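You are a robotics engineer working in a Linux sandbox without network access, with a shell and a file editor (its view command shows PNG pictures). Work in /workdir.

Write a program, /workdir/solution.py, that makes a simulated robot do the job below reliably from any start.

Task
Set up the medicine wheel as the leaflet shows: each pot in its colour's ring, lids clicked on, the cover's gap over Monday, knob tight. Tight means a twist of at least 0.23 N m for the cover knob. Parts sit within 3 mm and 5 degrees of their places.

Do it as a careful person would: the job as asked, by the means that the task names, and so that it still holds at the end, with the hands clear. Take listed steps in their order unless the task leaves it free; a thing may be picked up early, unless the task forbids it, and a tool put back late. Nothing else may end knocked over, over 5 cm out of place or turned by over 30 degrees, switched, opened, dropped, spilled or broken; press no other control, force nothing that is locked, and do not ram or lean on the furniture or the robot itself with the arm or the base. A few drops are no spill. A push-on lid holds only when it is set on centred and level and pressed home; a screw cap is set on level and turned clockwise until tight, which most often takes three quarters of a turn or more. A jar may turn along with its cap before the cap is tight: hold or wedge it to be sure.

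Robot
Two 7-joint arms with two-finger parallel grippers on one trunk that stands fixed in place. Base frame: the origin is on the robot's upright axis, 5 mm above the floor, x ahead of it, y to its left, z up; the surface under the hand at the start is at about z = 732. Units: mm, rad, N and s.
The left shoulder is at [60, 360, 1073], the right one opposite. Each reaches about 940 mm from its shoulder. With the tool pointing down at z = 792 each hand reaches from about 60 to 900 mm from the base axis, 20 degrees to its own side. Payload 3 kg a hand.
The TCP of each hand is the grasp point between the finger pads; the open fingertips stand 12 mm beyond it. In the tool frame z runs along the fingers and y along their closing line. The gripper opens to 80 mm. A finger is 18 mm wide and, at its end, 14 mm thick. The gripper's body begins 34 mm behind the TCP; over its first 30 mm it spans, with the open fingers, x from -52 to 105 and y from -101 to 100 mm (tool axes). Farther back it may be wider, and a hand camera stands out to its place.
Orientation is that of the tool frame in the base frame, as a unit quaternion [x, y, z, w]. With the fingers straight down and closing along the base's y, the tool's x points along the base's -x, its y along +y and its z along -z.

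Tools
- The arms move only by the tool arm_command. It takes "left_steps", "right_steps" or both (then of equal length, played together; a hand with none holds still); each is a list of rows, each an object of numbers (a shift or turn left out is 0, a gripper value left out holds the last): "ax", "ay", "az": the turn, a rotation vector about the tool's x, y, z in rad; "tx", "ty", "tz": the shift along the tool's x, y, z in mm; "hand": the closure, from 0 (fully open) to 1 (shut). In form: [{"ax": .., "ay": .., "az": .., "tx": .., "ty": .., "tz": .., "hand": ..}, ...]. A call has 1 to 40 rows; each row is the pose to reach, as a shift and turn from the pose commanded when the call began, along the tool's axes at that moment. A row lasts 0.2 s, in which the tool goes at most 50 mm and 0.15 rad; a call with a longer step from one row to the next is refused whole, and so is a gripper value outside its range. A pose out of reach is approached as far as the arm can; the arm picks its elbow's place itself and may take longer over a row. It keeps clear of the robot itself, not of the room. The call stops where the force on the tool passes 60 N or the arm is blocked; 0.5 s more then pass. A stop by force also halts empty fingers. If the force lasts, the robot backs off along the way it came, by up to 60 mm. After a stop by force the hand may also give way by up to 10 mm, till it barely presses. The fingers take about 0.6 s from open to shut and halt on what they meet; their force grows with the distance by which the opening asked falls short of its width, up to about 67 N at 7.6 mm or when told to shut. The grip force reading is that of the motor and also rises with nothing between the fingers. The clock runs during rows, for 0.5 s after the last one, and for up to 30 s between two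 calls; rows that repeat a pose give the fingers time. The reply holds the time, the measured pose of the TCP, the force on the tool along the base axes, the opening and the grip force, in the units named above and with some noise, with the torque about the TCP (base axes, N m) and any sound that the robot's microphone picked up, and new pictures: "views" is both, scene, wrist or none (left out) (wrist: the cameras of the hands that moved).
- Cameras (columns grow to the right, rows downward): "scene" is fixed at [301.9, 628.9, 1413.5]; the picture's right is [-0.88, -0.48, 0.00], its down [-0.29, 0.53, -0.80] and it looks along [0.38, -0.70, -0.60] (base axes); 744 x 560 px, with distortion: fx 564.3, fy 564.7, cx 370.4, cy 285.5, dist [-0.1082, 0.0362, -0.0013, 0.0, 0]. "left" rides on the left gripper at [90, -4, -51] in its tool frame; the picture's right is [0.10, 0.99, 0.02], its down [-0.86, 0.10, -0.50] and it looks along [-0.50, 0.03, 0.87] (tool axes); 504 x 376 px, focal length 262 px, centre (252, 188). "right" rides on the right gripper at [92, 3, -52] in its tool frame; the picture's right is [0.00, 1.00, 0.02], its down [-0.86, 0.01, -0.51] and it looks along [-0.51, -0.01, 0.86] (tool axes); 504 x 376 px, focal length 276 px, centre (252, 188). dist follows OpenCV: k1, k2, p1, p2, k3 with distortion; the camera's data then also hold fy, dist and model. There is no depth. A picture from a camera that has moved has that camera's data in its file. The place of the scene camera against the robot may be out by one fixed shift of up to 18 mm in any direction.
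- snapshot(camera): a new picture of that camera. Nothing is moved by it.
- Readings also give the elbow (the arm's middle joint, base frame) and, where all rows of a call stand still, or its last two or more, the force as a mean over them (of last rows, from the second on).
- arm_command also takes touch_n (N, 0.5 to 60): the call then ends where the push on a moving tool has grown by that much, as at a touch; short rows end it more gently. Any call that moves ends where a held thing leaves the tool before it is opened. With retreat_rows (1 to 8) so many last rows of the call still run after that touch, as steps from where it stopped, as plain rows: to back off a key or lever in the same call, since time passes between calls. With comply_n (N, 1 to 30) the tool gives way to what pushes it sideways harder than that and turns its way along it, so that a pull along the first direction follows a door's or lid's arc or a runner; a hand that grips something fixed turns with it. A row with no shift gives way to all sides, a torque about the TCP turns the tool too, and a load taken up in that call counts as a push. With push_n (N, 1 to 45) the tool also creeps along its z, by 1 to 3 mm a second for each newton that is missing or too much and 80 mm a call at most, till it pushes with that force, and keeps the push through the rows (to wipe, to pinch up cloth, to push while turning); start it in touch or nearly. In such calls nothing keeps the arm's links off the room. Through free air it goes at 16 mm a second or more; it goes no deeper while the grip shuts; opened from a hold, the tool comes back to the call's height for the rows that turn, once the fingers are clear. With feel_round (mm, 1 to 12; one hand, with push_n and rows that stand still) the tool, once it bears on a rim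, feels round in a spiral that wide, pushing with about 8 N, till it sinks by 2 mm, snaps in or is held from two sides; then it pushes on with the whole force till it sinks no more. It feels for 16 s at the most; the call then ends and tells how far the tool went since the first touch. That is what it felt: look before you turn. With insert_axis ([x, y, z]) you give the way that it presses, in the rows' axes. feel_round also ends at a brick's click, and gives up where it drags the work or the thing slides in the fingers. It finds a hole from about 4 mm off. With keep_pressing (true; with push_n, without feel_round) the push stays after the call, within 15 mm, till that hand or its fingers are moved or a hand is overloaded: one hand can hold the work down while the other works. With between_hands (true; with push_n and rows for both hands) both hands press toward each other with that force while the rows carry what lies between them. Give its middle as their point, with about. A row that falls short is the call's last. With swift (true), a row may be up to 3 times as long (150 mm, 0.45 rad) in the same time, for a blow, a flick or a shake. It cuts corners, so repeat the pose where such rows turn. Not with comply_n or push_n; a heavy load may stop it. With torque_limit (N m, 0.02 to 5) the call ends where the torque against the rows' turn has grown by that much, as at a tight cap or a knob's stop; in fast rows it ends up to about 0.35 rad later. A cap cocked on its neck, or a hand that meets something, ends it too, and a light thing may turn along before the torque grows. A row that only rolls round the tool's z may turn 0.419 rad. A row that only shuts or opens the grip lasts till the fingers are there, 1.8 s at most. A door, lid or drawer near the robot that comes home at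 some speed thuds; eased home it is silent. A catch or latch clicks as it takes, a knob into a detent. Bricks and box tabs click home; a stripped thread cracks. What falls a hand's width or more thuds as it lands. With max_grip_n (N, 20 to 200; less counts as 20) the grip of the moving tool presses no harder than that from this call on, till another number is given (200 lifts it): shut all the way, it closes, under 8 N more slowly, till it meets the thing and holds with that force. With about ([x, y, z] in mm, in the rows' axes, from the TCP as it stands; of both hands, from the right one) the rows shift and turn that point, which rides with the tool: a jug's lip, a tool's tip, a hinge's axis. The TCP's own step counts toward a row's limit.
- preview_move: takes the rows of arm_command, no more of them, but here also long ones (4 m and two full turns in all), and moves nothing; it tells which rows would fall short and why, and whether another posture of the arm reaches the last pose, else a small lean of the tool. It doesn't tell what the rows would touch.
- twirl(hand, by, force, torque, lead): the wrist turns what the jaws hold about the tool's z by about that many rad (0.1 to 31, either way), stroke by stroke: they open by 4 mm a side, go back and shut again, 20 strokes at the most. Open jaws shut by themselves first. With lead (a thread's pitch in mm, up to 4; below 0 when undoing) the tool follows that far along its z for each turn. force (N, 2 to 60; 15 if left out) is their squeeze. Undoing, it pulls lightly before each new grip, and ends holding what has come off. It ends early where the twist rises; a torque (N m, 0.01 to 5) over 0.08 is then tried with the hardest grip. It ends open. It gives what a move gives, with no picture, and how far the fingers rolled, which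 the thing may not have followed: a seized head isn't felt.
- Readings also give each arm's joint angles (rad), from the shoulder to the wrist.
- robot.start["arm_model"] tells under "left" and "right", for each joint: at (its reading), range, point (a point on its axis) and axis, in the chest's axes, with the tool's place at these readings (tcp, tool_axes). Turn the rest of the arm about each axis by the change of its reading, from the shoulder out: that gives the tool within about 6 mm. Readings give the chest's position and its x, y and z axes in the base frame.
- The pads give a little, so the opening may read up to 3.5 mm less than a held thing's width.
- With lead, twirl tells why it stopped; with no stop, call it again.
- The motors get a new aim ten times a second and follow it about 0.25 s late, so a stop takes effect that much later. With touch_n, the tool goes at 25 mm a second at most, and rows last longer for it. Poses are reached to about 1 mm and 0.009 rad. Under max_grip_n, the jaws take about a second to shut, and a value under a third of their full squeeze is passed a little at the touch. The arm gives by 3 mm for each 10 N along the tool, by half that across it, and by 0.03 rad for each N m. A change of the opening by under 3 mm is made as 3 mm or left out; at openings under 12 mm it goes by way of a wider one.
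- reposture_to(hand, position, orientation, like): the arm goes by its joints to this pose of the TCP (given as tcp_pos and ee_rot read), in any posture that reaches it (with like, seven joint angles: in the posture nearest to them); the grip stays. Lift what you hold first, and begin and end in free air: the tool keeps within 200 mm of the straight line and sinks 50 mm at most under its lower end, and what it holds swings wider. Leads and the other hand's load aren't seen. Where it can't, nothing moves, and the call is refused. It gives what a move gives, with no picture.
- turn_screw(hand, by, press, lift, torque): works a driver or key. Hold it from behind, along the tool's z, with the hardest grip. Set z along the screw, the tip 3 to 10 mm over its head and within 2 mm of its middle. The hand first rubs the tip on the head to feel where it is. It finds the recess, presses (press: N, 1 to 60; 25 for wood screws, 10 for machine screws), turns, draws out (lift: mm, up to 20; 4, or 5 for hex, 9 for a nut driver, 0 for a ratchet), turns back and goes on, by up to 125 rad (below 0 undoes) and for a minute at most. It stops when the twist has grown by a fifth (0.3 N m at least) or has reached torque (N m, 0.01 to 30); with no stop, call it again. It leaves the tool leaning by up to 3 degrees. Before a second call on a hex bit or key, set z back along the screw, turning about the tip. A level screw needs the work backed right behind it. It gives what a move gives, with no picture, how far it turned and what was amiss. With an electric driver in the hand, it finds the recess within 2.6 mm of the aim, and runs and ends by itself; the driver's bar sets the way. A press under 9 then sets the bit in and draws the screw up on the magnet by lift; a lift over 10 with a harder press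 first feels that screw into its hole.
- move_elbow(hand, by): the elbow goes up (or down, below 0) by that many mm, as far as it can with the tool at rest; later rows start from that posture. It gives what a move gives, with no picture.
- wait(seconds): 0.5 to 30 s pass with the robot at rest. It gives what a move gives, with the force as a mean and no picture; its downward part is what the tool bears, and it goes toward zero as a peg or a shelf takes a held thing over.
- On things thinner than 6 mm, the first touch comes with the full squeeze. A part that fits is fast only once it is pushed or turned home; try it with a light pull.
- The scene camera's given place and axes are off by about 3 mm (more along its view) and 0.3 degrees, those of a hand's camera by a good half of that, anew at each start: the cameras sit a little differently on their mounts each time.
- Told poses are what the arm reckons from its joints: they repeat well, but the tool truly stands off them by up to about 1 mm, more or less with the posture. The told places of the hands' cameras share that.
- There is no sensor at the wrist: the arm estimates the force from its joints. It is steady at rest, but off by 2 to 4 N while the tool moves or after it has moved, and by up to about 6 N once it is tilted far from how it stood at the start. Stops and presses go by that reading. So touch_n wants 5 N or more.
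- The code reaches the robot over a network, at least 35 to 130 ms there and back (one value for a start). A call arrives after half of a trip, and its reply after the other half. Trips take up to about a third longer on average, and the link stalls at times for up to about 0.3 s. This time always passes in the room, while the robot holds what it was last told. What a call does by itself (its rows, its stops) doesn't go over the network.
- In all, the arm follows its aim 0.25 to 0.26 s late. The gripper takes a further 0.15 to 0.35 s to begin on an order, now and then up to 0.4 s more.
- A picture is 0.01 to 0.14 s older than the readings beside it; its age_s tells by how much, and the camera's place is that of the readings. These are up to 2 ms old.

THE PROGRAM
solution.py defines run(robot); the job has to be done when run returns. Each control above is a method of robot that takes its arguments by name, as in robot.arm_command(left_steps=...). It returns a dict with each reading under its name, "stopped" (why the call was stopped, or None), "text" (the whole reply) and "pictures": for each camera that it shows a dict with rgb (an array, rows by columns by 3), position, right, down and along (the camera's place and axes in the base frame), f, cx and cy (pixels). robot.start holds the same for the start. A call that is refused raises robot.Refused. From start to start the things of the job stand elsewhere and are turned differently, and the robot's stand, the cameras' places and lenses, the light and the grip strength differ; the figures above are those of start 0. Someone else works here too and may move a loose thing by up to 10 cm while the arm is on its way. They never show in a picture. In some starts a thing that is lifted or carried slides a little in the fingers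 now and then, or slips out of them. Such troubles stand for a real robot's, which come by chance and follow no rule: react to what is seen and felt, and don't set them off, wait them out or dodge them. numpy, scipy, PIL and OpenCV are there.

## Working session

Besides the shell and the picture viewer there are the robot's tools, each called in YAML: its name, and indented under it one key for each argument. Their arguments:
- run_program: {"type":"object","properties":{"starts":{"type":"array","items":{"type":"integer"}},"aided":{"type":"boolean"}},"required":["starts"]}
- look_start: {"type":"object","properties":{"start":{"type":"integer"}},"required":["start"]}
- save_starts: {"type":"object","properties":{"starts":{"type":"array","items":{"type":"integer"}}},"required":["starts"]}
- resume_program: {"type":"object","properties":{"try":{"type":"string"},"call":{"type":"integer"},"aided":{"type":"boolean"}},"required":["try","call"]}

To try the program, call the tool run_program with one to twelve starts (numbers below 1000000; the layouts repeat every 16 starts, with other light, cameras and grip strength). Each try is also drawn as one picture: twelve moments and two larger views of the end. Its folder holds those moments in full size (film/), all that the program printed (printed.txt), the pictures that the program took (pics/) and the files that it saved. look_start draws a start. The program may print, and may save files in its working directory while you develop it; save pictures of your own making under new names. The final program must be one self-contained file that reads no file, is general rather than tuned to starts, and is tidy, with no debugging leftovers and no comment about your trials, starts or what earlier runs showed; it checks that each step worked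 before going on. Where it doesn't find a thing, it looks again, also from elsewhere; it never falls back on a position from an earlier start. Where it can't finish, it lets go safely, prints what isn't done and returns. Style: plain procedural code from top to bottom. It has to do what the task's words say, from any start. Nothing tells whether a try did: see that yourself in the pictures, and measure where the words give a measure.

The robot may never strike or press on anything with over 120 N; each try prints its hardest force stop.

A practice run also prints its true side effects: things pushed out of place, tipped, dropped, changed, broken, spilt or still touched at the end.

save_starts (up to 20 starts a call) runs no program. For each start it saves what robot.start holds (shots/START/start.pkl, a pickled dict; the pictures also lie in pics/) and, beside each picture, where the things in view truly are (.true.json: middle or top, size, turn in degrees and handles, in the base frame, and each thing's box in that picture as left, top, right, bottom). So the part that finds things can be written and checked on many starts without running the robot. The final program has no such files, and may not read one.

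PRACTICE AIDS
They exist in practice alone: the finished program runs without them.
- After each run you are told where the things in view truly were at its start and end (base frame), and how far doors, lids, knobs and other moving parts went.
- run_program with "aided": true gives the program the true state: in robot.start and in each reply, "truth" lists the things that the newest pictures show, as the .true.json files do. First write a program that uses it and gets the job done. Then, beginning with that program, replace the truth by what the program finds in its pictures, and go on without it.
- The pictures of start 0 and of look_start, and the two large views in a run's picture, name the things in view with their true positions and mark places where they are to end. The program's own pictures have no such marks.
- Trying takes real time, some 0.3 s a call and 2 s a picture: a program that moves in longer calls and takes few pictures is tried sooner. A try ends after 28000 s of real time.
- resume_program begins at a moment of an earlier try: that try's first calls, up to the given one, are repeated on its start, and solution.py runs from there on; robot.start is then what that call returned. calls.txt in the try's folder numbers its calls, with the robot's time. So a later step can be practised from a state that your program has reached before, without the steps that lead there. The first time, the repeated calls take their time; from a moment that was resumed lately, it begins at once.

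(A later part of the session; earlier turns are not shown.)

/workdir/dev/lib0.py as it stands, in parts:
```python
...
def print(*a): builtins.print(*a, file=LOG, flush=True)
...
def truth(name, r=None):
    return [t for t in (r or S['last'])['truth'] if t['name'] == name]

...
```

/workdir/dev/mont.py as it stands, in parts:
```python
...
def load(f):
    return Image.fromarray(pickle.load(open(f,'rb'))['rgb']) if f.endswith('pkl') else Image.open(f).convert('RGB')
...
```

run_program:
  starts: [24,25,26,27,28,29,30,31]
  aided: true

```text
start 24: the program ran to its end; ended at 82 s after 61 calls; force stops 0; side effects: none; picture: runs/009_start24/film.png
truly, at the start (base frame, mm): medicine wheel base middle [602.0, 35.0, 853.0], turned 35.0 degrees; red pot middle [809.0, 234.0, 823.0], turned -60.0 degrees; orange pot middle [544.0, 400.0, 823.0], turned 95.0 degrees; yellow pot middle [411.0, 440.0, 823.0], turned 66.0 degrees; green pot middle [901.0, 453.0, 823.0], turned 1.0 degrees; blue pot middle [698.0, 259.0, 823.0], turned -38.0 degrees; purple pot middle [621.0, 311.0, 823.0], turned -108.0 degrees; pink pot middle [613.0, 393.0, 823.0], turned 153.0 degrees; centre sleeve middle [494.0, 278.0, 826.0], turned -154.0 degrees; slotted cover middle [900.0, -221.0, 814.0], turned 174.0 degrees; thick washer middle [766.0, -224.0, 808.0], turned 12.0 degrees; pot lid middle [760.0, -122.0, 810.0], turned 113.0 degrees; pot lid middle [671.0, -427.0, 810.0], turned -121.0 degrees; pot lid middle [501.0, -264.0, 810.0], turned -49.0 degrees; pot lid middle [471.0, -350.0, 810.0], turned 135.0 degrees; pot lid middle [803.0, 63.0, 810.0], turned 12.0 degrees
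truly, at the end (base frame, mm): medicine wheel base middle [602.0, 35.0, 853.0], turned 35.0 degrees; red pot middle [809.0, 234.0, 823.0], turned -60.0 degrees; orange pot middle [544.0, 400.0, 823.0], turned 95.0 degrees; yellow pot middle [411.0, 440.0, 823.0], turned 66.0 degrees; green pot middle [901.0, 453.0, 823.0], turned 1.0 degrees; blue pot middle [698.0, 259.0, 823.0], turned -38.0 degrees; purple pot middle [621.0, 311.0, 823.0], turned -108.0 degrees; pink pot middle [613.0, 393.0, 823.0], turned 153.0 degrees; centre sleeve middle [494.0, 278.0, 826.0], turned -154.0 degrees; slotted cover middle [900.0, -221.0, 814.0], turned 174.0 degrees; thick washer middle [766.0, -224.0, 808.0], turned 12.0 degrees; pot lid middle [760.0, -122.0, 810.0], turned 113.0 degrees; pot lid middle [671.0, -427.0, 810.0], turned -121.0 degrees; pot lid middle [501.0, -264.0, 810.0], turned -49.0 degrees; pot lid middle [471.0, -350.0, 810.0], turned 135.0 degrees; pot lid middle [803.0, 63.0, 810.0], turned 12.0 degrees

start 25: the program ran to its end; ended at 80 s after 64 calls; force stops 0; side effects: none; picture: runs/009_start25/film.png
truly, at the start (base frame, mm): medicine wheel base middle [571.0, 0.0, 731.0], turned -1.0 degrees; red pot middle [503.0, 232.0, 707.0], turned -125.0 degrees; orange pot middle [590.0, 390.0, 707.0], turned 117.0 degrees; yellow pot middle [459.0, 270.0, 707.0], turned 162.0 degrees; green pot middle [694.0, 164.0, 707.0], turned 117.0 degrees; blue pot middle [582.0, 149.0, 707.0], turned 158.0 degrees; purple pot middle [727.0, -42.0, 707.0], turned 154.0 degrees; pink pot middle [634.0, 432.0, 707.0], turned 45.0 degrees; centre sleeve middle [578.0, 265.0, 710.0], turned -6.0 degrees; slotted cover middle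 [794.0, -230.0, 699.0], turned -48.0 degrees; thick washer middle [698.0, 7.0, 695.0], turned 38.0 degrees; pot lid middle [736.0, 375.0, 697.0], turned -6.0 degrees; pot lid middle [407.0, -85.0, 697.0], turned 129.0 degrees; pot lid middle [609.0, -195.0, 697.0], turned -94.0 degrees; pot lid middle [556.0, -139.0, 697.0], turned -21.0 degrees; pot lid middle [536.0, -381.0, 697.0], turned 5.0 degrees
truly, at the end (base frame, mm): medicine wheel base middle [571.0, 0.0, 731.0], turned -1.0 degrees; red pot middle [503.0, 232.0, 707.0], turned -125.0 degrees; orange pot middle [590.0, 390.0, 707.0], turned 117.0 degrees; yellow pot middle [459.0, 270.0, 707.0], turned 162.0 degrees; green pot middle [694.0, 164.0, 707.0], turned 117.0 degrees; blue pot middle [582.0, 149.0, 707.0], turned 158.0 degrees; purple pot middle [727.0, -42.0, 707.0], turned 154.0 degrees; pink pot middle [634.0, 432.0, 707.0], turned 45.0 degrees; centre sleeve middle [578.0, 265.0, 710.0], turned -6.0 degrees; slotted cover middle [794.0, -230.0, 699.0], turned -48.0 degrees; thick washer middle [698.0, 7.0, 695.0], turned 38.0 degrees; pot lid middle [736.0, 375.0, 697.0], turned -6.0 degrees; pot lid middle [407.0, -85.0, 697.0], turned 129.0 degrees; pot lid middle [609.0, -195.0, 697.0], turned -94.0 degrees; pot lid middle [556.0, -139.0, 697.0], turned -21.0 degrees; pot lid middle [536.0, -381.0, 697.0], turned 5.0 degrees

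start 26: the program ran to its end; ended at 78 s after 61 calls; force stops 0; side effects: none; picture: runs/009_start26/film.png
truly, at the start (base frame, mm): medicine wheel base middle [617.0, -34.0, 688.0], turned -120.0 degrees; red pot middle [668.0, 224.0, 660.0], turned -31.0 degrees; orange pot middle [548.0, 325.0, 660.0], turned -45.0 degrees; yellow pot middle [450.0, 263.0, 660.0], turned 26.0 degrees; green pot middle [603.0, 156.0, 660.0], turned -65.0 degrees; blue pot middle [725.0, 155.0, 660.0], turned -145.0 degrees; purple pot middle [708.0, 326.0, 660.0], turned -35.0 degrees; pink pot middle [351.0, 54.0, 660.0], turned -123.0 degrees; centre sleeve middle [778.0, 230.0, 663.0], turned 122.0 degrees; slotted cover middle [706.0, -299.0, 652.0], turned -87.0 degrees; thick washer middle [429.0, -429.0, 647.0], turned 25.0 degrees; pot lid middle [475.0, -260.0, 649.0], turned 159.0 degrees; pot lid middle [562.0, -213.0, 649.0], turned -35.0 degrees; pot lid middle [327.0, -202.0, 649.0], turned -117.0 degrees; pot lid middle [557.0, 252.0, 649.0], turned 76.0 degrees; pot lid middle [743.0, 82.0, 649.0], turned 40.0 degrees
truly, at the end (base frame, mm): medicine wheel base middle [617.0, -34.0, 688.0], turned -120.0 degrees; red pot middle [668.0, 224.0, 660.0], turned -31.0 degrees; orange pot middle [548.0, 325.0, 660.0], turned -45.0 degrees; yellow pot middle [450.0, 263.0, 660.0], turned 26.0 degrees; green pot middle [603.0, 156.0, 660.0], turned -65.0 degrees; blue pot middle [725.0, 155.0, 660.0], turned -145.0 degrees; purple pot middle [708.0, 326.0, 660.0], turned -35.0 degrees; pink pot middle [351.0, 54.0, 660.0], turned -123.0 degrees; centre sleeve middle [778.0, 230.0, 663.0], turned 122.0 degrees; slotted cover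 middle [706.0, -299.0, 652.0], turned -87.0 degrees; thick washer middle [429.0, -429.0, 647.0], turned 25.0 degrees; pot lid middle [475.0, -260.0, 649.0], turned 159.0 degrees; pot lid middle [562.0, -213.0, 649.0], turned -35.0 degrees; pot lid middle [327.0, -202.0, 649.0], turned -117.0 degrees; pot lid middle [557.0, 252.0, 649.0], turned 76.0 degrees; pot lid middle [743.0, 82.0, 649.0], turned 40.0 degrees

start 27: the program ran to its end; ended at 79 s after 58 calls; force stops 0; side effects: none; picture: runs/009_start27/film.png
truly, at the start (base frame, mm): medicine wheel base middle [687.0, 72.0, 764.0], turned -15.0 degrees; red pot middle [760.0, 511.0, 735.0], turned -61.0 degrees; orange pot middle [479.0, 211.0, 735.0], turned 15.0 degrees; yellow pot middle [563.0, 333.0, 735.0], turned 150.0 degrees; green pot middle [849.0, 451.0, 735.0], turned 75.0 degrees; blue pot middle [685.0, 505.0, 735.0], turned -92.0 degrees; purple pot middle [419.0, 432.0, 735.0], turned -96.0 degrees; pink pot middle [861.0, 234.0, 735.0], turned 176.0 degrees; centre sleeve middle [808.0, 324.0, 739.0], turned -94.0 degrees; slotted cover middle [896.0, -198.0, 727.0], turned 82.0 degrees; thick washer middle [528.0, -78.0, 722.0], turned -94.0 degrees; pot lid middle [484.0, -376.0, 724.0], turned -28.0 degrees; pot lid middle [748.0, -419.0, 724.0], turned 147.0 degrees; pot lid middle [511.0, -161.0, 724.0], turned -153.0 degrees; pot lid middle [738.0, -289.0, 724.0], turned 41.0 degrees; pot lid middle [714.0, -208.0, 724.0], turned 109.0 degrees
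truly, at the end (base frame, mm): medicine wheel base middle [687.0, 72.0, 764.0], turned -15.0 degrees; red pot middle [760.0, 511.0, 735.0], turned -61.0 degrees; orange pot middle [479.0, 211.0, 735.0], turned 15.0 degrees; yellow pot middle [563.0, 333.0, 735.0], turned 150.0 degrees; green pot middle [849.0, 451.0, 735.0], turned 75.0 degrees; blue pot middle [685.0, 505.0, 735.0], turned -92.0 degrees; pink pot middle [861.0, 234.0, 735.0], turned 176.0 degrees; centre sleeve middle [808.0, 324.0, 739.0], turned -94.0 degrees; slotted cover middle [896.0, -198.0, 727.0], turned 82.0 degrees; thick washer middle [528.0, -78.0, 722.0], turned -94.0 degrees; pot lid middle [484.0, -376.0, 724.0], turned -28.0 degrees; pot lid middle [748.0, -419.0, 724.0], turned 147.0 degrees; pot lid middle [511.0, -161.0, 724.0], turned -153.0 degrees; pot lid middle [738.0, -289.0, 724.0], turned 41.0 degrees; pot lid middle [714.0, -208.0, 724.0], turned 109.0 degrees; pot lid middle [490.0, 13.0, 724.0], turned 32.0 degrees

start 28: the program ran to its end; ended at 79 s after 61 calls; force stops 0; side effects: none; picture: runs/009_start28/film.png
truly, at the start (base frame, mm): medicine wheel base middle [622.0, 113.0, 727.0], turned -92.0 degrees; red pot middle [636.0, 418.0, 697.0], turned 112.0 degrees; orange pot middle [456.0, 96.0, 697.0], turned 4.0 degrees; yellow pot middle [725.0, 396.0, 697.0], turned -40.0 degrees; green pot middle [518.0, 225.0, 697.0], turned 112.0 degrees; blue pot middle [764.0, 149.0, 697.0], turned 30.0 degrees; purple pot middle [383.0, 285.0, 697.0], turned -90.0 degrees; pink pot middle [788.0, 509.0, 697.0], turned -55.0 degrees; centre sleeve middle [545.0, 337.0, 701.0], turned 46.0 degrees; slotted cover middle [812.0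, -176.0, 688.0], turned 88.0 degrees; thick washer middle [824.0, -60.0, 683.0], turned -127.0 degrees; pot lid middle [679.0, 273.0, 685.0], turned 97.0 degrees; pot lid middle [705.0, -368.0, 685.0], turned 83.0 degrees; pot lid middle [689.0, -176.0, 685.0], turned 134.0 degrees; pot lid middle [638.0, -58.0, 685.0], turned 8.0 degrees; pot lid middle [527.0, -132.0, 685.0], turned -26.0 degrees
truly, at the end (base frame, mm): medicine wheel base middle [622.0, 113.0, 727.0], turned -92.0 degrees; red pot middle [636.0, 418.0, 697.0], turned 112.0 degrees; orange pot middle [456.0, 96.0, 697.0], turned 4.0 degrees; yellow pot middle [725.0, 396.0, 697.0], turned -40.0 degrees; green pot middle [518.0, 225.0, 697.0], turned 112.0 degrees; blue pot middle [764.0, 149.0, 697.0], turned 30.0 degrees; purple pot middle [383.0, 285.0, 697.0], turned -90.0 degrees; pink pot middle [788.0, 509.0, 697.0], turned -55.0 degrees; centre sleeve middle [545.0, 337.0, 701.0], turned 46.0 degrees; slotted cover middle [812.0, -176.0, 688.0], turned 88.0 degrees; thick washer middle [824.0, -60.0, 683.0], turned -127.0 degrees; pot lid middle [679.0, 273.0, 685.0], turned 97.0 degrees; pot lid middle [705.0, -368.0, 685.0], turned 83.0 degrees; pot lid middle [689.0, -176.0, 685.0], turned 134.0 degrees; pot lid middle [638.0, -58.0, 685.0], turned 8.0 degrees; pot lid middle [527.0, -132.0, 685.0], turned -26.0 degrees

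start 29: the program ran to its end; ended at 75 s after 58 calls; force stops 0; side effects: none; picture: runs/009_start29/film.png
truly, at the start (base frame, mm): medicine wheel base middle [596.0, 22.0, 769.0], turned -92.0 degrees; red pot middle [741.0, 48.0, 741.0], turned 124.0 degrees; orange pot middle [523.0, 227.0, 741.0], turned -78.0 degrees; yellow pot middle [706.0, 149.0, 741.0], turned -132.0 degrees; green pot middle [437.0, 234.0, 741.0], turned -13.0 degrees; blue pot middle [726.0, 344.0, 741.0], turned 109.0 degrees; purple pot middle [417.0, 27.0, 741.0], turned 111.0 degrees; pink pot middle [616.0, 205.0, 741.0], turned 37.0 degrees; centre sleeve middle [684.0, 231.0, 744.0], turned 22.0 degrees; slotted cover middle [740.0, -252.0, 732.0], turned -34.0 degrees; thick washer middle [555.0, -397.0, 728.0], turned -117.0 degrees; pot lid middle [353.0, -179.0, 729.0], turned -138.0 degrees; pot lid middle [454.0, -136.0, 729.0], turned -162.0 degrees; pot lid middle [312.0, -276.0, 729.0], turned 91.0 degrees; pot lid middle [572.0, -299.0, 729.0], turned 88.0 degrees; pot lid middle [466.0, -272.0, 729.0], turned 80.0 degrees
truly, at the end (base frame, mm): medicine wheel base middle [596.0, 22.0, 769.0], turned -92.0 degrees; red pot middle [741.0, 48.0, 741.0], turned 124.0 degrees; orange pot middle [523.0, 227.0, 741.0], turned -78.0 degrees; yellow pot middle [706.0, 149.0, 741.0], turned -132.0 degrees; green pot middle [437.0, 234.0, 741.0], turned -13.0 degrees; blue pot middle [726.0, 344.0, 741.0], turned 109.0 degrees; purple pot middle [417.0, 27.0, 741.0], turned 111.0 degrees; pink pot middle [616.0, 205.0, 741.0], turned 37.0 degrees; centre sleeve middle [684.0, 231.0, 744.0], turned 22.0 degrees; slotted cover middle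 [674.0, -188.0, 732.0], turned -33.0 degrees; thick washer middle [555.0, -397.0, 728.0], turned -117.0 degrees; pot lid middle [353.0, -179.0, 729.0], turned -138.0 degrees; pot lid middle [454.0, -136.0, 729.0], turned -162.0 degrees; pot lid middle [312.0, -276.0, 729.0], turned 91.0 degrees; pot lid middle [572.0, -299.0, 729.0], turned 88.0 degrees; pot lid middle [466.0, -272.0, 729.0], turned 80.0 degrees

start 30: the program ran to its end; ended at 89 s after 64 calls; force stops 0; side effects: none; picture: runs/009_start30/film.png
truly, at the start (base frame, mm): medicine wheel base middle [673.0, 58.0, 657.0], turned 68.0 degrees; red pot middle [540.0, 369.0, 632.0], turned -80.0 degrees; orange pot middle [408.0, 381.0, 632.0], turned 73.0 degrees; yellow pot middle [707.0, 325.0, 632.0], turned -132.0 degrees; green pot middle [666.0, 426.0, 632.0], turned -141.0 degrees; blue pot middle [356.0, 69.0, 632.0], turned -10.0 degrees; purple pot middle [363.0, 263.0, 632.0], turned -63.0 degrees; pink pot middle [460.0, 45.0, 632.0], turned 172.0 degrees; centre sleeve middle [520.0, 228.0, 635.0], turned 81.0 degrees; slotted cover middle [823.0, -225.0, 624.0], turned 99.0 degrees; thick washer middle [438.0, -280.0, 620.0], turned -6.0 degrees; pot lid middle [522.0, 102.0, 622.0], turned -34.0 degrees; pot lid middle [455.0, -18.0, 622.0], turned -163.0 degrees; pot lid middle [586.0, 417.0, 622.0], turned -107.0 degrees; pot lid middle [696.0, -441.0, 622.0], turned 107.0 degrees; pot lid middle [494.0, -121.0, 622.0], turned -121.0 degrees
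truly, at the end (base frame, mm): medicine wheel base middle [673.0, 58.0, 657.0], turned 68.0 degrees; blue pot middle [356.0, 69.0, 632.0], turned -10.0 degrees; pink pot middle [460.0, 45.0, 632.0], turned 172.0 degrees; centre sleeve middle [520.0, 228.0, 635.0], turned 81.0 degrees; slotted cover middle [823.0, -225.0, 624.0], turned 99.0 degrees; thick washer middle [438.0, -280.0, 620.0], turned -6.0 degrees; pot lid middle [522.0, 102.0, 622.0], turned -34.0 degrees; pot lid middle [455.0, -18.0, 622.0], turned -163.0 degrees; pot lid middle [696.0, -441.0, 622.0], turned 107.0 degrees; pot lid middle [494.0, -121.0, 622.0], turned -121.0 degrees; pot lid middle [596.0, -108.0, 622.0], turned -113.0 degrees; pot lid middle [880.0, -394.0, 622.0], turned -140.0 degrees; cover knob middle [657.0, -171.0, 625.0], turned -67.0 degrees; small pail middle [503.0, -491.0, 707.0], turned -178.0 degrees

start 31: the program ran to its end; ended at 86 s after 64 calls; force stops 0; side effects: none; picture: runs/009_start31/film.png
truly, at the start (base frame, mm): medicine wheel base middle [703.0, -127.0, 839.0], turned 96.0 degrees; red pot middle [689.0, 57.0, 810.0], turned -145.0 degrees; orange pot middle [714.0, 202.0, 810.0], turned -156.0 degrees; yellow pot middle [486.0, -53.0, 810.0], turned -142.0 degrees; green pot middle [455.0, 133.0, 810.0], turned -172.0 degrees; blue pot middle [820.0, 239.0, 810.0], turned 102.0 degrees; purple pot middle [822.0, 113.0, 810.0], turned 84.0 degrees; pink pot middle [627.0, 294.0, 810.0], turned -154.0 degrees; centre sleeve middle [561.0, 43.0, 814.0], turned -108.0 degrees; slotted cover middle [814.0, -479.0, 801.0], turned -141.0 degrees; thick washer middle [755.0, 33.0, 796.0], turned 76.0 degrees; pot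 lid middle [444.0, -531.0, 798.0], turned -107.0 degrees; pot lid middle [588.0, -457.0, 798.0], turned 167.0 degrees; pot lid middle [633.0, -393.0, 798.0], turned 145.0 degrees; pot lid middle [603.0, -295.0, 798.0], turned 6.0 degrees; pot lid middle [496.0, -285.0, 798.0], turned 0.0 degrees
truly, at the end (base frame, mm): medicine wheel base middle [703.0, -127.0, 839.0], turned 96.0 degrees; red pot middle [689.0, 57.0, 810.0], turned -145.0 degrees; yellow pot middle [486.0, -53.0, 810.0], turned -142.0 degrees; green pot middle [455.0, 133.0, 810.0], turned -172.0 degrees; blue pot middle [820.0, 239.0, 810.0], turned 102.0 degrees; purple pot middle [822.0, 113.0, 810.0], turned 84.0 degrees; slotted cover middle [814.0, -479.0, 801.0], turned -141.0 degrees; thick washer middle [755.0, 33.0, 796.0], turned 76.0 degrees; pot lid middle [444.0, -531.0, 798.0], turned -107.0 degrees; pot lid middle [588.0, -457.0, 798.0], turned 167.0 degrees; pot lid middle [633.0, -393.0, 798.0], turned 145.0 degrees; pot lid middle [603.0, -295.0, 798.0], turned 6.0 degrees; pot lid middle [496.0, -285.0, 798.0], turned 0.0 degrees; pot lid middle [531.0, -587.0, 798.0], turned 10.0 degrees; pot lid middle [675.0, -658.0, 798.0], turned 177.0 degrees; cover knob middle [491.0, -166.0, 802.0], turned 68.0 degrees
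```

```bash
cd /workdir
python3 - <<'E'
import pickle,glob
for d in sorted(glob.glob('runs/00[89]_*')):
    T,Q=pickle.load(open(d+'/truth.pkl','rb'))
    b=[t for t in T if 'base' in t['name']][0]
    print(d[-2:],b['size'][1:],[(t['name'],t['size']) for t in T if not any(w in t['name'] for w in ('pot','base','sleeve','slotted','washer'))])
E
```

```text
16 [222.0, 88.0] []
17 [184.0, 96.0] []
18 [208.0, 95.0] []
19 [207.0, 91.0] []
20 [213.0, 99.0] []
21 [212.0, 90.0] []
22 [192.0, 86.0] []
23 [195.0, 83.0] []
24 [204.0, 98.0] []
25 [198.0, 80.0] []
26 [201.0, 90.0] []
27 [236.0, 91.0] []
28 [219.0, 95.0] []
29 [209.0, 91.0] []
30 [216.0, 82.0] [('cover knob', [37.0, 37.0, 16.0]), ('small pail', [190.0, 185.0, 181.0]), ('medicine wheel leaflet', [375.0, 189.0, 233.0]), ('succulent', [80.0, 80.0, 93.0])]
31 [222.0, 93.0] [('cover knob', [38.0, 38.0, 19.0]), ('medicine wheel leaflet', [458.0, 215.0, 264.0]), ('dog food can', [77.0, 77.0, 115.0]), ('alarm clock', [98.0, 58.0, 143.0])]
```

```bash
cd /workdir && ls && ls dev runs && cat dev/lib0.py
```

```text
dev
pics
runs
shots
solution.py
start0
v
dev:
e1.py
e2.py
e3.py
e4.py
e5.py
g1.py
lib0.py
mont.py
vis0.py

runs:
002_start13
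003_start13
004_start13
005_start13
006_start13
007_start13
008_start16
008_start17
008_start18
008_start19
008_start20
008_start21
008_start22
008_start23
009_start24
009_start25
009_start26
009_start27
009_start28
009_start29
009_start30
009_start31
import numpy as np, pickle, time, json
from scipy.spatial.transform import Rotation as Rot
S = {}
def ori(yaw=0.0, tilt=0.0):
    return (Rot.from_euler('z', yaw, degrees=True) * Rot.from_euler('y', 180 - tilt, degrees=True)).as_matrix()
def pose(h):
    r = S['r']
    return np.array(r[h + '_tcp_pos'], float), Rot.from_quat(r[h + '_ee_rot']).as_matrix()
def keep(r):
    S['r'] = {**S.get('r', {}), **r}
    S['last'] = r
    return r
def rows_to(h, targets, step=45., astep=0.14, hand=None):
    p0, R0 = S.get(h) or pose(h)
    p, R = p0, R0
    rows = []
    for q, Q in targets:
        q = np.array(q, float)
        w = Rot.from_matrix(R.T @ Q).as_rotvec()
        n = max(1, int(np.ceil(max(np.linalg.norm(q - p) / step, np.linalg.norm(w) / astep))))
        for i in range(1, n + 1):
            t = R0.T @ (p + (q - p) * i / n - p0)
            a = Rot.from_matrix(R0.T @ R @ Rot.from_rotvec(w * i / n).as_matrix()).as_rotvec()
            row = dict(zip(['tx', 'ty', 'tz', 'ax', 'ay', 'az'], map(float, [*t, *a])))
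            if hand is not None: row['hand'] = hand
            rows.append(row)
        p, R = q, Q
    return rows
def go(h, *targets, step=45., hand=None, **kw):
    r = keep(S['robot'].arm_command(**{h + '_steps': rows_to(h, targets, step, hand=hand)}, **kw))
    p, R = np.array(targets[-1][0], float), targets[-1][1]
    q, Q = pose(h)
    a = 1. if r['stopped'] or kw or np.linalg.norm(q - p) > 3 else .5
    S[h] = p + a * (q - p), R @ Rot.from_rotvec(a * Rot.from_matrix(R.T @ Q).as_rotvec()).as_matrix()
    return r
LOG = open('log.txt', 'w')
import builtins
def print(*a): builtins.print(*a, file=LOG, flush=True)
def grip(h, gap, **kw):
    return keep(S['robot'].arm_command(**{h + '_steps': [{'hand': float(np.clip(1 - gap / 80, 0, 1))}]}, **kw))
def snap(h, name):
    r = keep(S['robot'].snapshot(camera=h))
    pic = dict(r['pictures'][h])
    if h != 'scene':
        pic['tcp'], pic['R'] = pose(h)
    pic['truth'] = r.get('truth')
    pickle.dump(pic, open(name + '.pkl', 'wb'))
    return pic
def say(tag, h):
    r = S['last']
    extra = [l for l in r['text'].split('\n') if not l.startswith(('left_', 'right_', 'chest', 'time_s', 'truth', 'left joints', 'right joints'))]
    print(tag, r['time_s'], r.get(h + '_tcp_pos'), 'F', r.get(h + '_wrist_force'), 'T', r.get(h + '_ft_torque'), 'gap', r.get(h + '_finger_gap'), r.get(h + '_finger_force'), extra)
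def truth(name, r=None):
    return [t for t in (r or S['last'])['truth'] if t['name'] == name]

def fine(h, p, R):
    p = np.array(p, float)
    go(h, (p + [0, 0, 10], R)); go(h, (p + [0, 0, 5], R)); go(h, (p, R))
```

```bash
cd /workdir && cat dev/e5.py && cat dev/vis0.py && cat dev/g1.py && cat dev/mont.py && ls runs/008_start16
```

```text
def both(tl, tr_):
    a, b = rows_to('left', [tl]), rows_to('right', [tr_])
    n = max(len(a), len(b))
    keep(S['robot'].arm_command(left_steps=a + a[-1:] * (n - len(a)), right_steps=b + b[-1:] * (n - len(b))))
def run(robot):
    S['robot'] = robot; keep(robot.start)
    t0 = time.time()
    pickle.dump(robot.start, open('start.pkl', 'wb'))
    T = {}; Q = []
    def shot(h, name):
        p = snap(h, name)
        if h != 'scene': Q.append((h, *pose(h), S['r'][h + '_joint angles']))
        for t in p['truth']: T[t['name'], tuple(t['centre'])] = t
    z = (pose('left')[0][2] + pose('right')[0][2]) / 2 + 80
    both(([*pose('left')[0][:2], z], ori()), ([*pose('right')[0][:2], z], ori()))
    for k, (x, y, t) in enumerate([(640, 0, 0), (620, 270, 0), (360, 270, -12), (340, 0, -12), (360, -270, -12), (620, -270, 0)]):
        both(([x, y + 290, z], ori(0, t)), ([x, y - 290, z], ori(0, t)))
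        shot('left', f'sl{k}'); shot('right', f'sr{k}')
        if k == 3: shot('scene', 'scene')
    park = {'left': ([400, 450, z], ori()), 'right': ([400, -450, z], ori())}
    both(park['left'], park['right'])
    b = [t for t in T.values() if 'base' in t['name']][0]
    B, zt = np.array(b['centre'][:2]), b['foot_top_z'][0]
    for h, sg in (('left', 1), ('right', -1)):
        sh = np.array([60, 360. * sg]); d = B - sh; D = np.linalg.norm(d); az = np.degrees(np.arctan2(d[1], d[0]))
        C = sh + d / D * min(D, 740)
        go(h, ([*(C - d / D * 60), z - 40], ori(az)))
        for k, (y, hh, back) in enumerate([(0, 220, 50), (80 * sg, 135, 15), (0, 125, 15), (-110 * sg, 135, 15)]):
            u = np.array([np.cos(np.radians(az + y)), np.sin(np.radians(az + y))])
            go(h, ([*(C - back * u), zt + hh], ori(az + y))); shot(h, f'c{h[0]}{k}')
        go(h, ([*C, zt + 150], ori(az)))
        seen = {}
        for t in list(T.values()):
            kind = [w for w in ('lid', 'knob', 'washer', 'sleeve', 'slotted', ' pot') if w in t['name']]
            P = np.array(t['centre'][:2]); d = P - sh; D = np.linalg.norm(d)
            if not kind or P[1] * sg < 0 or seen.get(kind[0]): continue
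            seen[kind[0]] = 1
            a = np.degrees(np.arctan2(d[1], d[0]))
            R = ori(a, 20 if D > 780 else 0)
            go(h, ([*P, zt + 150], R), ([*P, t['foot_top_z'][1] + 60], R)); say(kind[0], h)
            shot(h, f'h{h[0]}_{kind[0].strip()}')
            go(h, ([*P, zt + 150], R))
        go(h, ([*(sh + (pose(h)[0][:2] - sh) * .9), z - 50], ori()), park[h])
    pickle.dump((list(T.values()), Q), open('truth.pkl', 'wb'))
    print('real', time.time() - t0)
import numpy as np, cv2, pickle
from scipy import ndimage as ndi
from scipy.spatial.transform import Rotation as Rot
def loadpic(f):
    p = pickle.load(open(f, 'rb'))
    p['img'] = cv2.GaussianBlur(p['rgb'].astype(np.float32), (0, 0), 0.6)
    g = np.median(p['img'].reshape(-1,3)/p['img'].reshape(-1,3).mean(1,keepdims=True).clip(1),0); w=p['img']/g; p['ch']=[np.linalg.norm(w-w.mean(2,keepdims=True),axis=2), w.mean(2)]
    A = np.array([p['right'], p['down'], p['along']], float)
    u, _, vt = np.linalg.svd(A); p['A0'] = u @ vt
    return p
def cam(p, c):
    R = p['R']
    return p['position'] + R @ c[:3], p['A0'] @ Rot.from_rotvec(R @ np.array(c[3:6]) * 0.01).as_matrix().T
def proj(p, C, X):
    q = (X - C[0]) @ C[1].T
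    return np.stack([q[..., 0] / q[..., 2] * p['f'] + p['cx'] - 0.5, q[..., 1] / q[..., 2] * p['f'] + p['cy'] - 0.5], -1)
def arc(eye, c, r, z, part, n=40):
    d = eye[:2] - c; D = np.hypot(*d); a0 = np.arctan2(d[1], d[0])
    half = np.arccos(min(1, r / max(D, 1e-6)))
    if part == 'all': a = np.linspace(0, 2 * np.pi, n, endpoint=False)
    elif part == 'near': a = a0 + np.linspace(-half, half, n // 2) * .9
    elif part == 'far': a = a0 + np.linspace(half, 2 * np.pi - half, n // 2)
    elif part == 'nearin': a = a0 + np.linspace(-1.2, 1.2, n // 2)
    elif part == 'farin': a = a0 + np.pi + np.linspace(-1., 1., n // 2)
    X = np.stack([c[0] + r * np.cos(a), c[1] + r * np.sin(a), z + 0 * a], -1)
    return X, np.stack([-np.sin(a), np.cos(a), 0 * a], -1)
def sides(eye, c, r, z0, z1, n=8):
    d = eye[:2] - c; D = np.hypot(*d); a0 = np.arctan2(d[1], d[0])
    half = np.arccos(min(1, r / max(D, 1e-6)))
    a = np.repeat([a0 - half, a0 + half], n); z = np.tile(np.linspace(z0, z1, n + 2)[1:-1], 2)
    return np.stack([c[0] + r * np.cos(a), c[1] + r * np.sin(a), z], -1), np.repeat([[0, 0, -1.],[0,0,1.]], n, 0)
def seg(a, b, n=20):
    t = np.linspace(0, 1, n)[:, None]; d = (b - a)
    return a + d * t, np.tile(d / np.linalg.norm(d), (n, 1))
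def cat(L): return np.concatenate([l[0][0] for l in L]), np.concatenate([l[0][1]*l[2] for l in L]), np.concatenate([np.full(len(l[0][0]),l[1]) for l in L])
def fit(pics, model, P, free, widths=(8, 5, 3, 2, 1.5, 1.5), prior={}):
    P = dict(P); P0 = dict(P)
    cv = lambda P: np.array([P['c%d' % i] for i in range(6)])
    for w in widths:
        Js, rs = [], []
        for p in pics:
            C = cam(p, cv(P)); X, T, ch = model(P, C[0], p)
            u = proj(p, C, X); t = proj(p, C, X + .1 * T) - u; t /= np.linalg.norm(t, axis=1)[:, None] + 1e-12; nrm = t[:, ::-1] * [1, -1]
            s = np.arange(-w - 2, w + 2.01, .25)
            g = (u[:, None] + nrm[:, None] * s[None, :, None])
            prof = np.stack([ndi.map_coordinates(p['ch'][k], [g[..., 1], g[..., 0]], order=1, mode='nearest') for k in range(2)], -1)[np.arange(len(ch)),:,ch]
            G = ndi.gaussian_filter1d(prof, 2.0, axis=1, order=1, mode='nearest')[:,6:-6] * 4; s=s[6:-6]
            i = np.argmax(G[:, 1:-1] * np.exp(-.1 * (s[1:-1] / w) ** 2), 1) + 1; k = np.arange(len(i))
            a, b, c = G[k, i - 1], G[k, i], G[k, i + 1]
            off = s[i] + .25 * np.clip((a - c) / (2 * (a - 2 * b + c) - 1e-9), -2, 2)
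            ok = (b > 3) & (u[:, 0] > w + 2) & (u[:, 0] < 502 - w) & (u[:, 1] > w + 2) & (u[:, 1] < 374 - w) & ((X - C[0]) @ C[1][2] > 10) & ((u[:, 1] < 240) | (abs(u[:, 0] - 252) < 100))
            J = []
            for f in free:
                Q = dict(P); Q[f] += .01; Cq = cam(p, cv(Q))
                J.append(((proj(p, Cq, model(Q, Cq[0], p)[0]) - u) * nrm).sum(1) / .01)
            Js.append(np.array(J).T[ok]); rs.append(off[ok]); p['u'] = u[ok]; p['res'] = off[ok]
        J, r = np.concatenate(Js), np.concatenate(rs)
        L = np.diag([1 / prior.get(f, 100.) ** 2 for f in free]); d0 = np.array([P0[f] - P[f] for f in free])
        d = np.zeros(len(free))
        for _ in range(6):
            W = 1 / (1 + ((r - J @ d) / (w / 4)) ** 2) ** 2
            d = np.linalg.solve(J.T @ (J * W[:, None]) + L, J.T @ (W * r) + L @ d0)
        for f, x in zip(free, d): P[f] += x
    print('res', [round(float(np.median(abs(p['res']))), 2) for p in pics], {f: round(float(P[f]), 2) for f in free})
    return P
def draw(p, sc=3, crop=True):
    im = cv2.resize(p['rgb'], None, fx=sc, fy=sc, interpolation=cv2.INTER_CUBIC)
    im = (255 * (im / 255.) ** .7).astype(np.uint8)
    for u in p['u']: cv2.circle(im, tuple(((u + .5) * sc - .5).round().astype(int)), 1, (0, 255, 255), -1)
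    if crop:
        a = np.maximum(p['u'].min(0) - 10, 0).astype(int) * sc; b = (p['u'].max(0) + 10).astype(int) * sc
        im = im[a[1]:b[1], a[0]:b[0]]
    return im
from vis0 import *
from mont import mont
D='/workdir/runs/002_start13/'
L=[loadpic(D+f'L{i}.pkl') for i in range(12)];R=[loadpic(D+f'R{i}.pkl') for i in range(10)]
C={f'c{i}':0. for i in range(6)}; CS=list(C)
def base(P,e,p):
    c=np.array([P['x'],P['y']]);o=[(arc(e,c,P['Rp'],P['zp'],'all',120),1,1)]
    for k in range(7):
        a=np.radians(P['a']-k*360/7);q=c+P['Rr']*np.array([np.cos(a),np.sin(a)])
        o+=[(arc(e,q,P['ro'],P['zr'],'far'),0,1),(arc(e,q,P['ri'],P['zr'],'nearin'),0,-1),(arc(e,q,P['ro2'],P['zb'],'near'),0,1),(arc(e,q,P['ri2'],P['zb'],'farin'),0,-1)]
    return cat(o)
P=dict(C,x=596,y=22,a=178,Rp=104.5,zp=734,Rr=61,ro=22,ri=18,ro2=22,ri2=18,zr=744,zb=734)
P=fit(L[:8],base,P,CS+['Rr','zr','zp','x','y','a'],(10,8,6))
P=fit(L[:8],base,P,list(P),(5,4,3,2,2,1.5,1.5))
ims=[draw(L[2],2),draw(L[7],2)]
for p in L[:8]: fit([p],base,P,CS,(3,2,1.5,1.5))
for p in L[:8]: fit([p],base,P,['x','y','a'],(3,2,1.5,1.5))
mont(ims,'/workdir/v/m.png',2)
def cyl(P,e,p):
    c=np.array([P['x'],P['y']]);o=[(arc(e,c,P['r'],P['z1'],'far'),0,1),(arc(e,c,P['r0'],P['z0'],'near'),0,1),(sides(e,c,P['rs'],P['z0'],P['z1']),0,1)]
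    o.append((arc(e,c,P['h'],P['z1'],'all'),1,-1))
    return cat(o)
CL={k:P[k] for k in C}
F=['x','y','r','rs','z0','z1','h']
fit([L[9],L[10],L[8]],cyl,dict(CL,x=616,y=205,r=17,r0=16.5,rs=17,z0=724,z1=758,h=15),F,(6,4,3,2,1.5,1.5))
fit([L[1],L[10],L[11]],cyl,dict(CL,x=706,y=149,r=17,r0=16.5,rs=17,z0=724,z1=758,h=15),F,(6,4,3,2,1.5,1.5))
import sys,pickle,numpy as np
from PIL import Image, ImageDraw
def load(f):
    return Image.fromarray(pickle.load(open(f,'rb'))['rgb']) if f.endswith('pkl') else Image.open(f).convert('RGB')
def mont(fs,out,cols=3,sc=1.0):
    ims=[load(f) if isinstance(f,str) else Image.fromarray(f) for f in fs]
    w,h=int(max(i.width for i in ims)*sc),int(max(i.height for i in ims)*sc)
    W=Image.new('RGB',(w*cols,h*((len(ims)+cols-1)//cols)))
    for k,i in enumerate(ims):
        i=i.resize((int(i.width*sc),int(i.height*sc)),Image.LANCZOS)
        if isinstance(fs[k],str): ImageDraw.Draw(i).text((3,3),fs[k].split('/')[-1],fill=(255,255,0))
        W.paste(i,((k%cols)*w,(k//cols)*h))
    W.save(out)
if __name__=='__main__':
    mont(sys.argv[3:],'/workdir/v/m.png',int(sys.argv[1]),float(sys.argv[2]))
calls.txt
cl0.pkl
cl1.pkl
cl2.pkl
cl3.pkl
cr0.pkl
cr1.pkl
cr2.pkl
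cr3.pkl
film
film.png
hl_pot.pkl
hr_lid.pkl
hr_pot.pkl
hr_sleeve.pkl
hr_slotted.pkl
hr_washer.pkl
log.txt
pics
printed.txt
scene.pkl
sl0.pkl
sl1.pkl
sl2.pkl
sl3.pkl
sl4.pkl
sl5.pkl
solution.py
sr0.pkl
sr1.pkl
sr2.pkl
sr3.pkl
sr4.pkl
sr5.pkl
start.pkl
truth.pkl
```

```bash
cd /workdir && D=runs/008_start16; python3 dev/mont.py 4 1.0 $D/sl1.pkl $D/sl0.pkl $D/sr1.pkl $D/sr0.pkl $D/sl2.pkl $D/sl3.pkl $D/sr2.pkl $D/sr3.pkl $D/sr5.pkl $D/sr4.pkl $D/cl0.pkl $D/cl1.pkl
```

```text
(no output)
```

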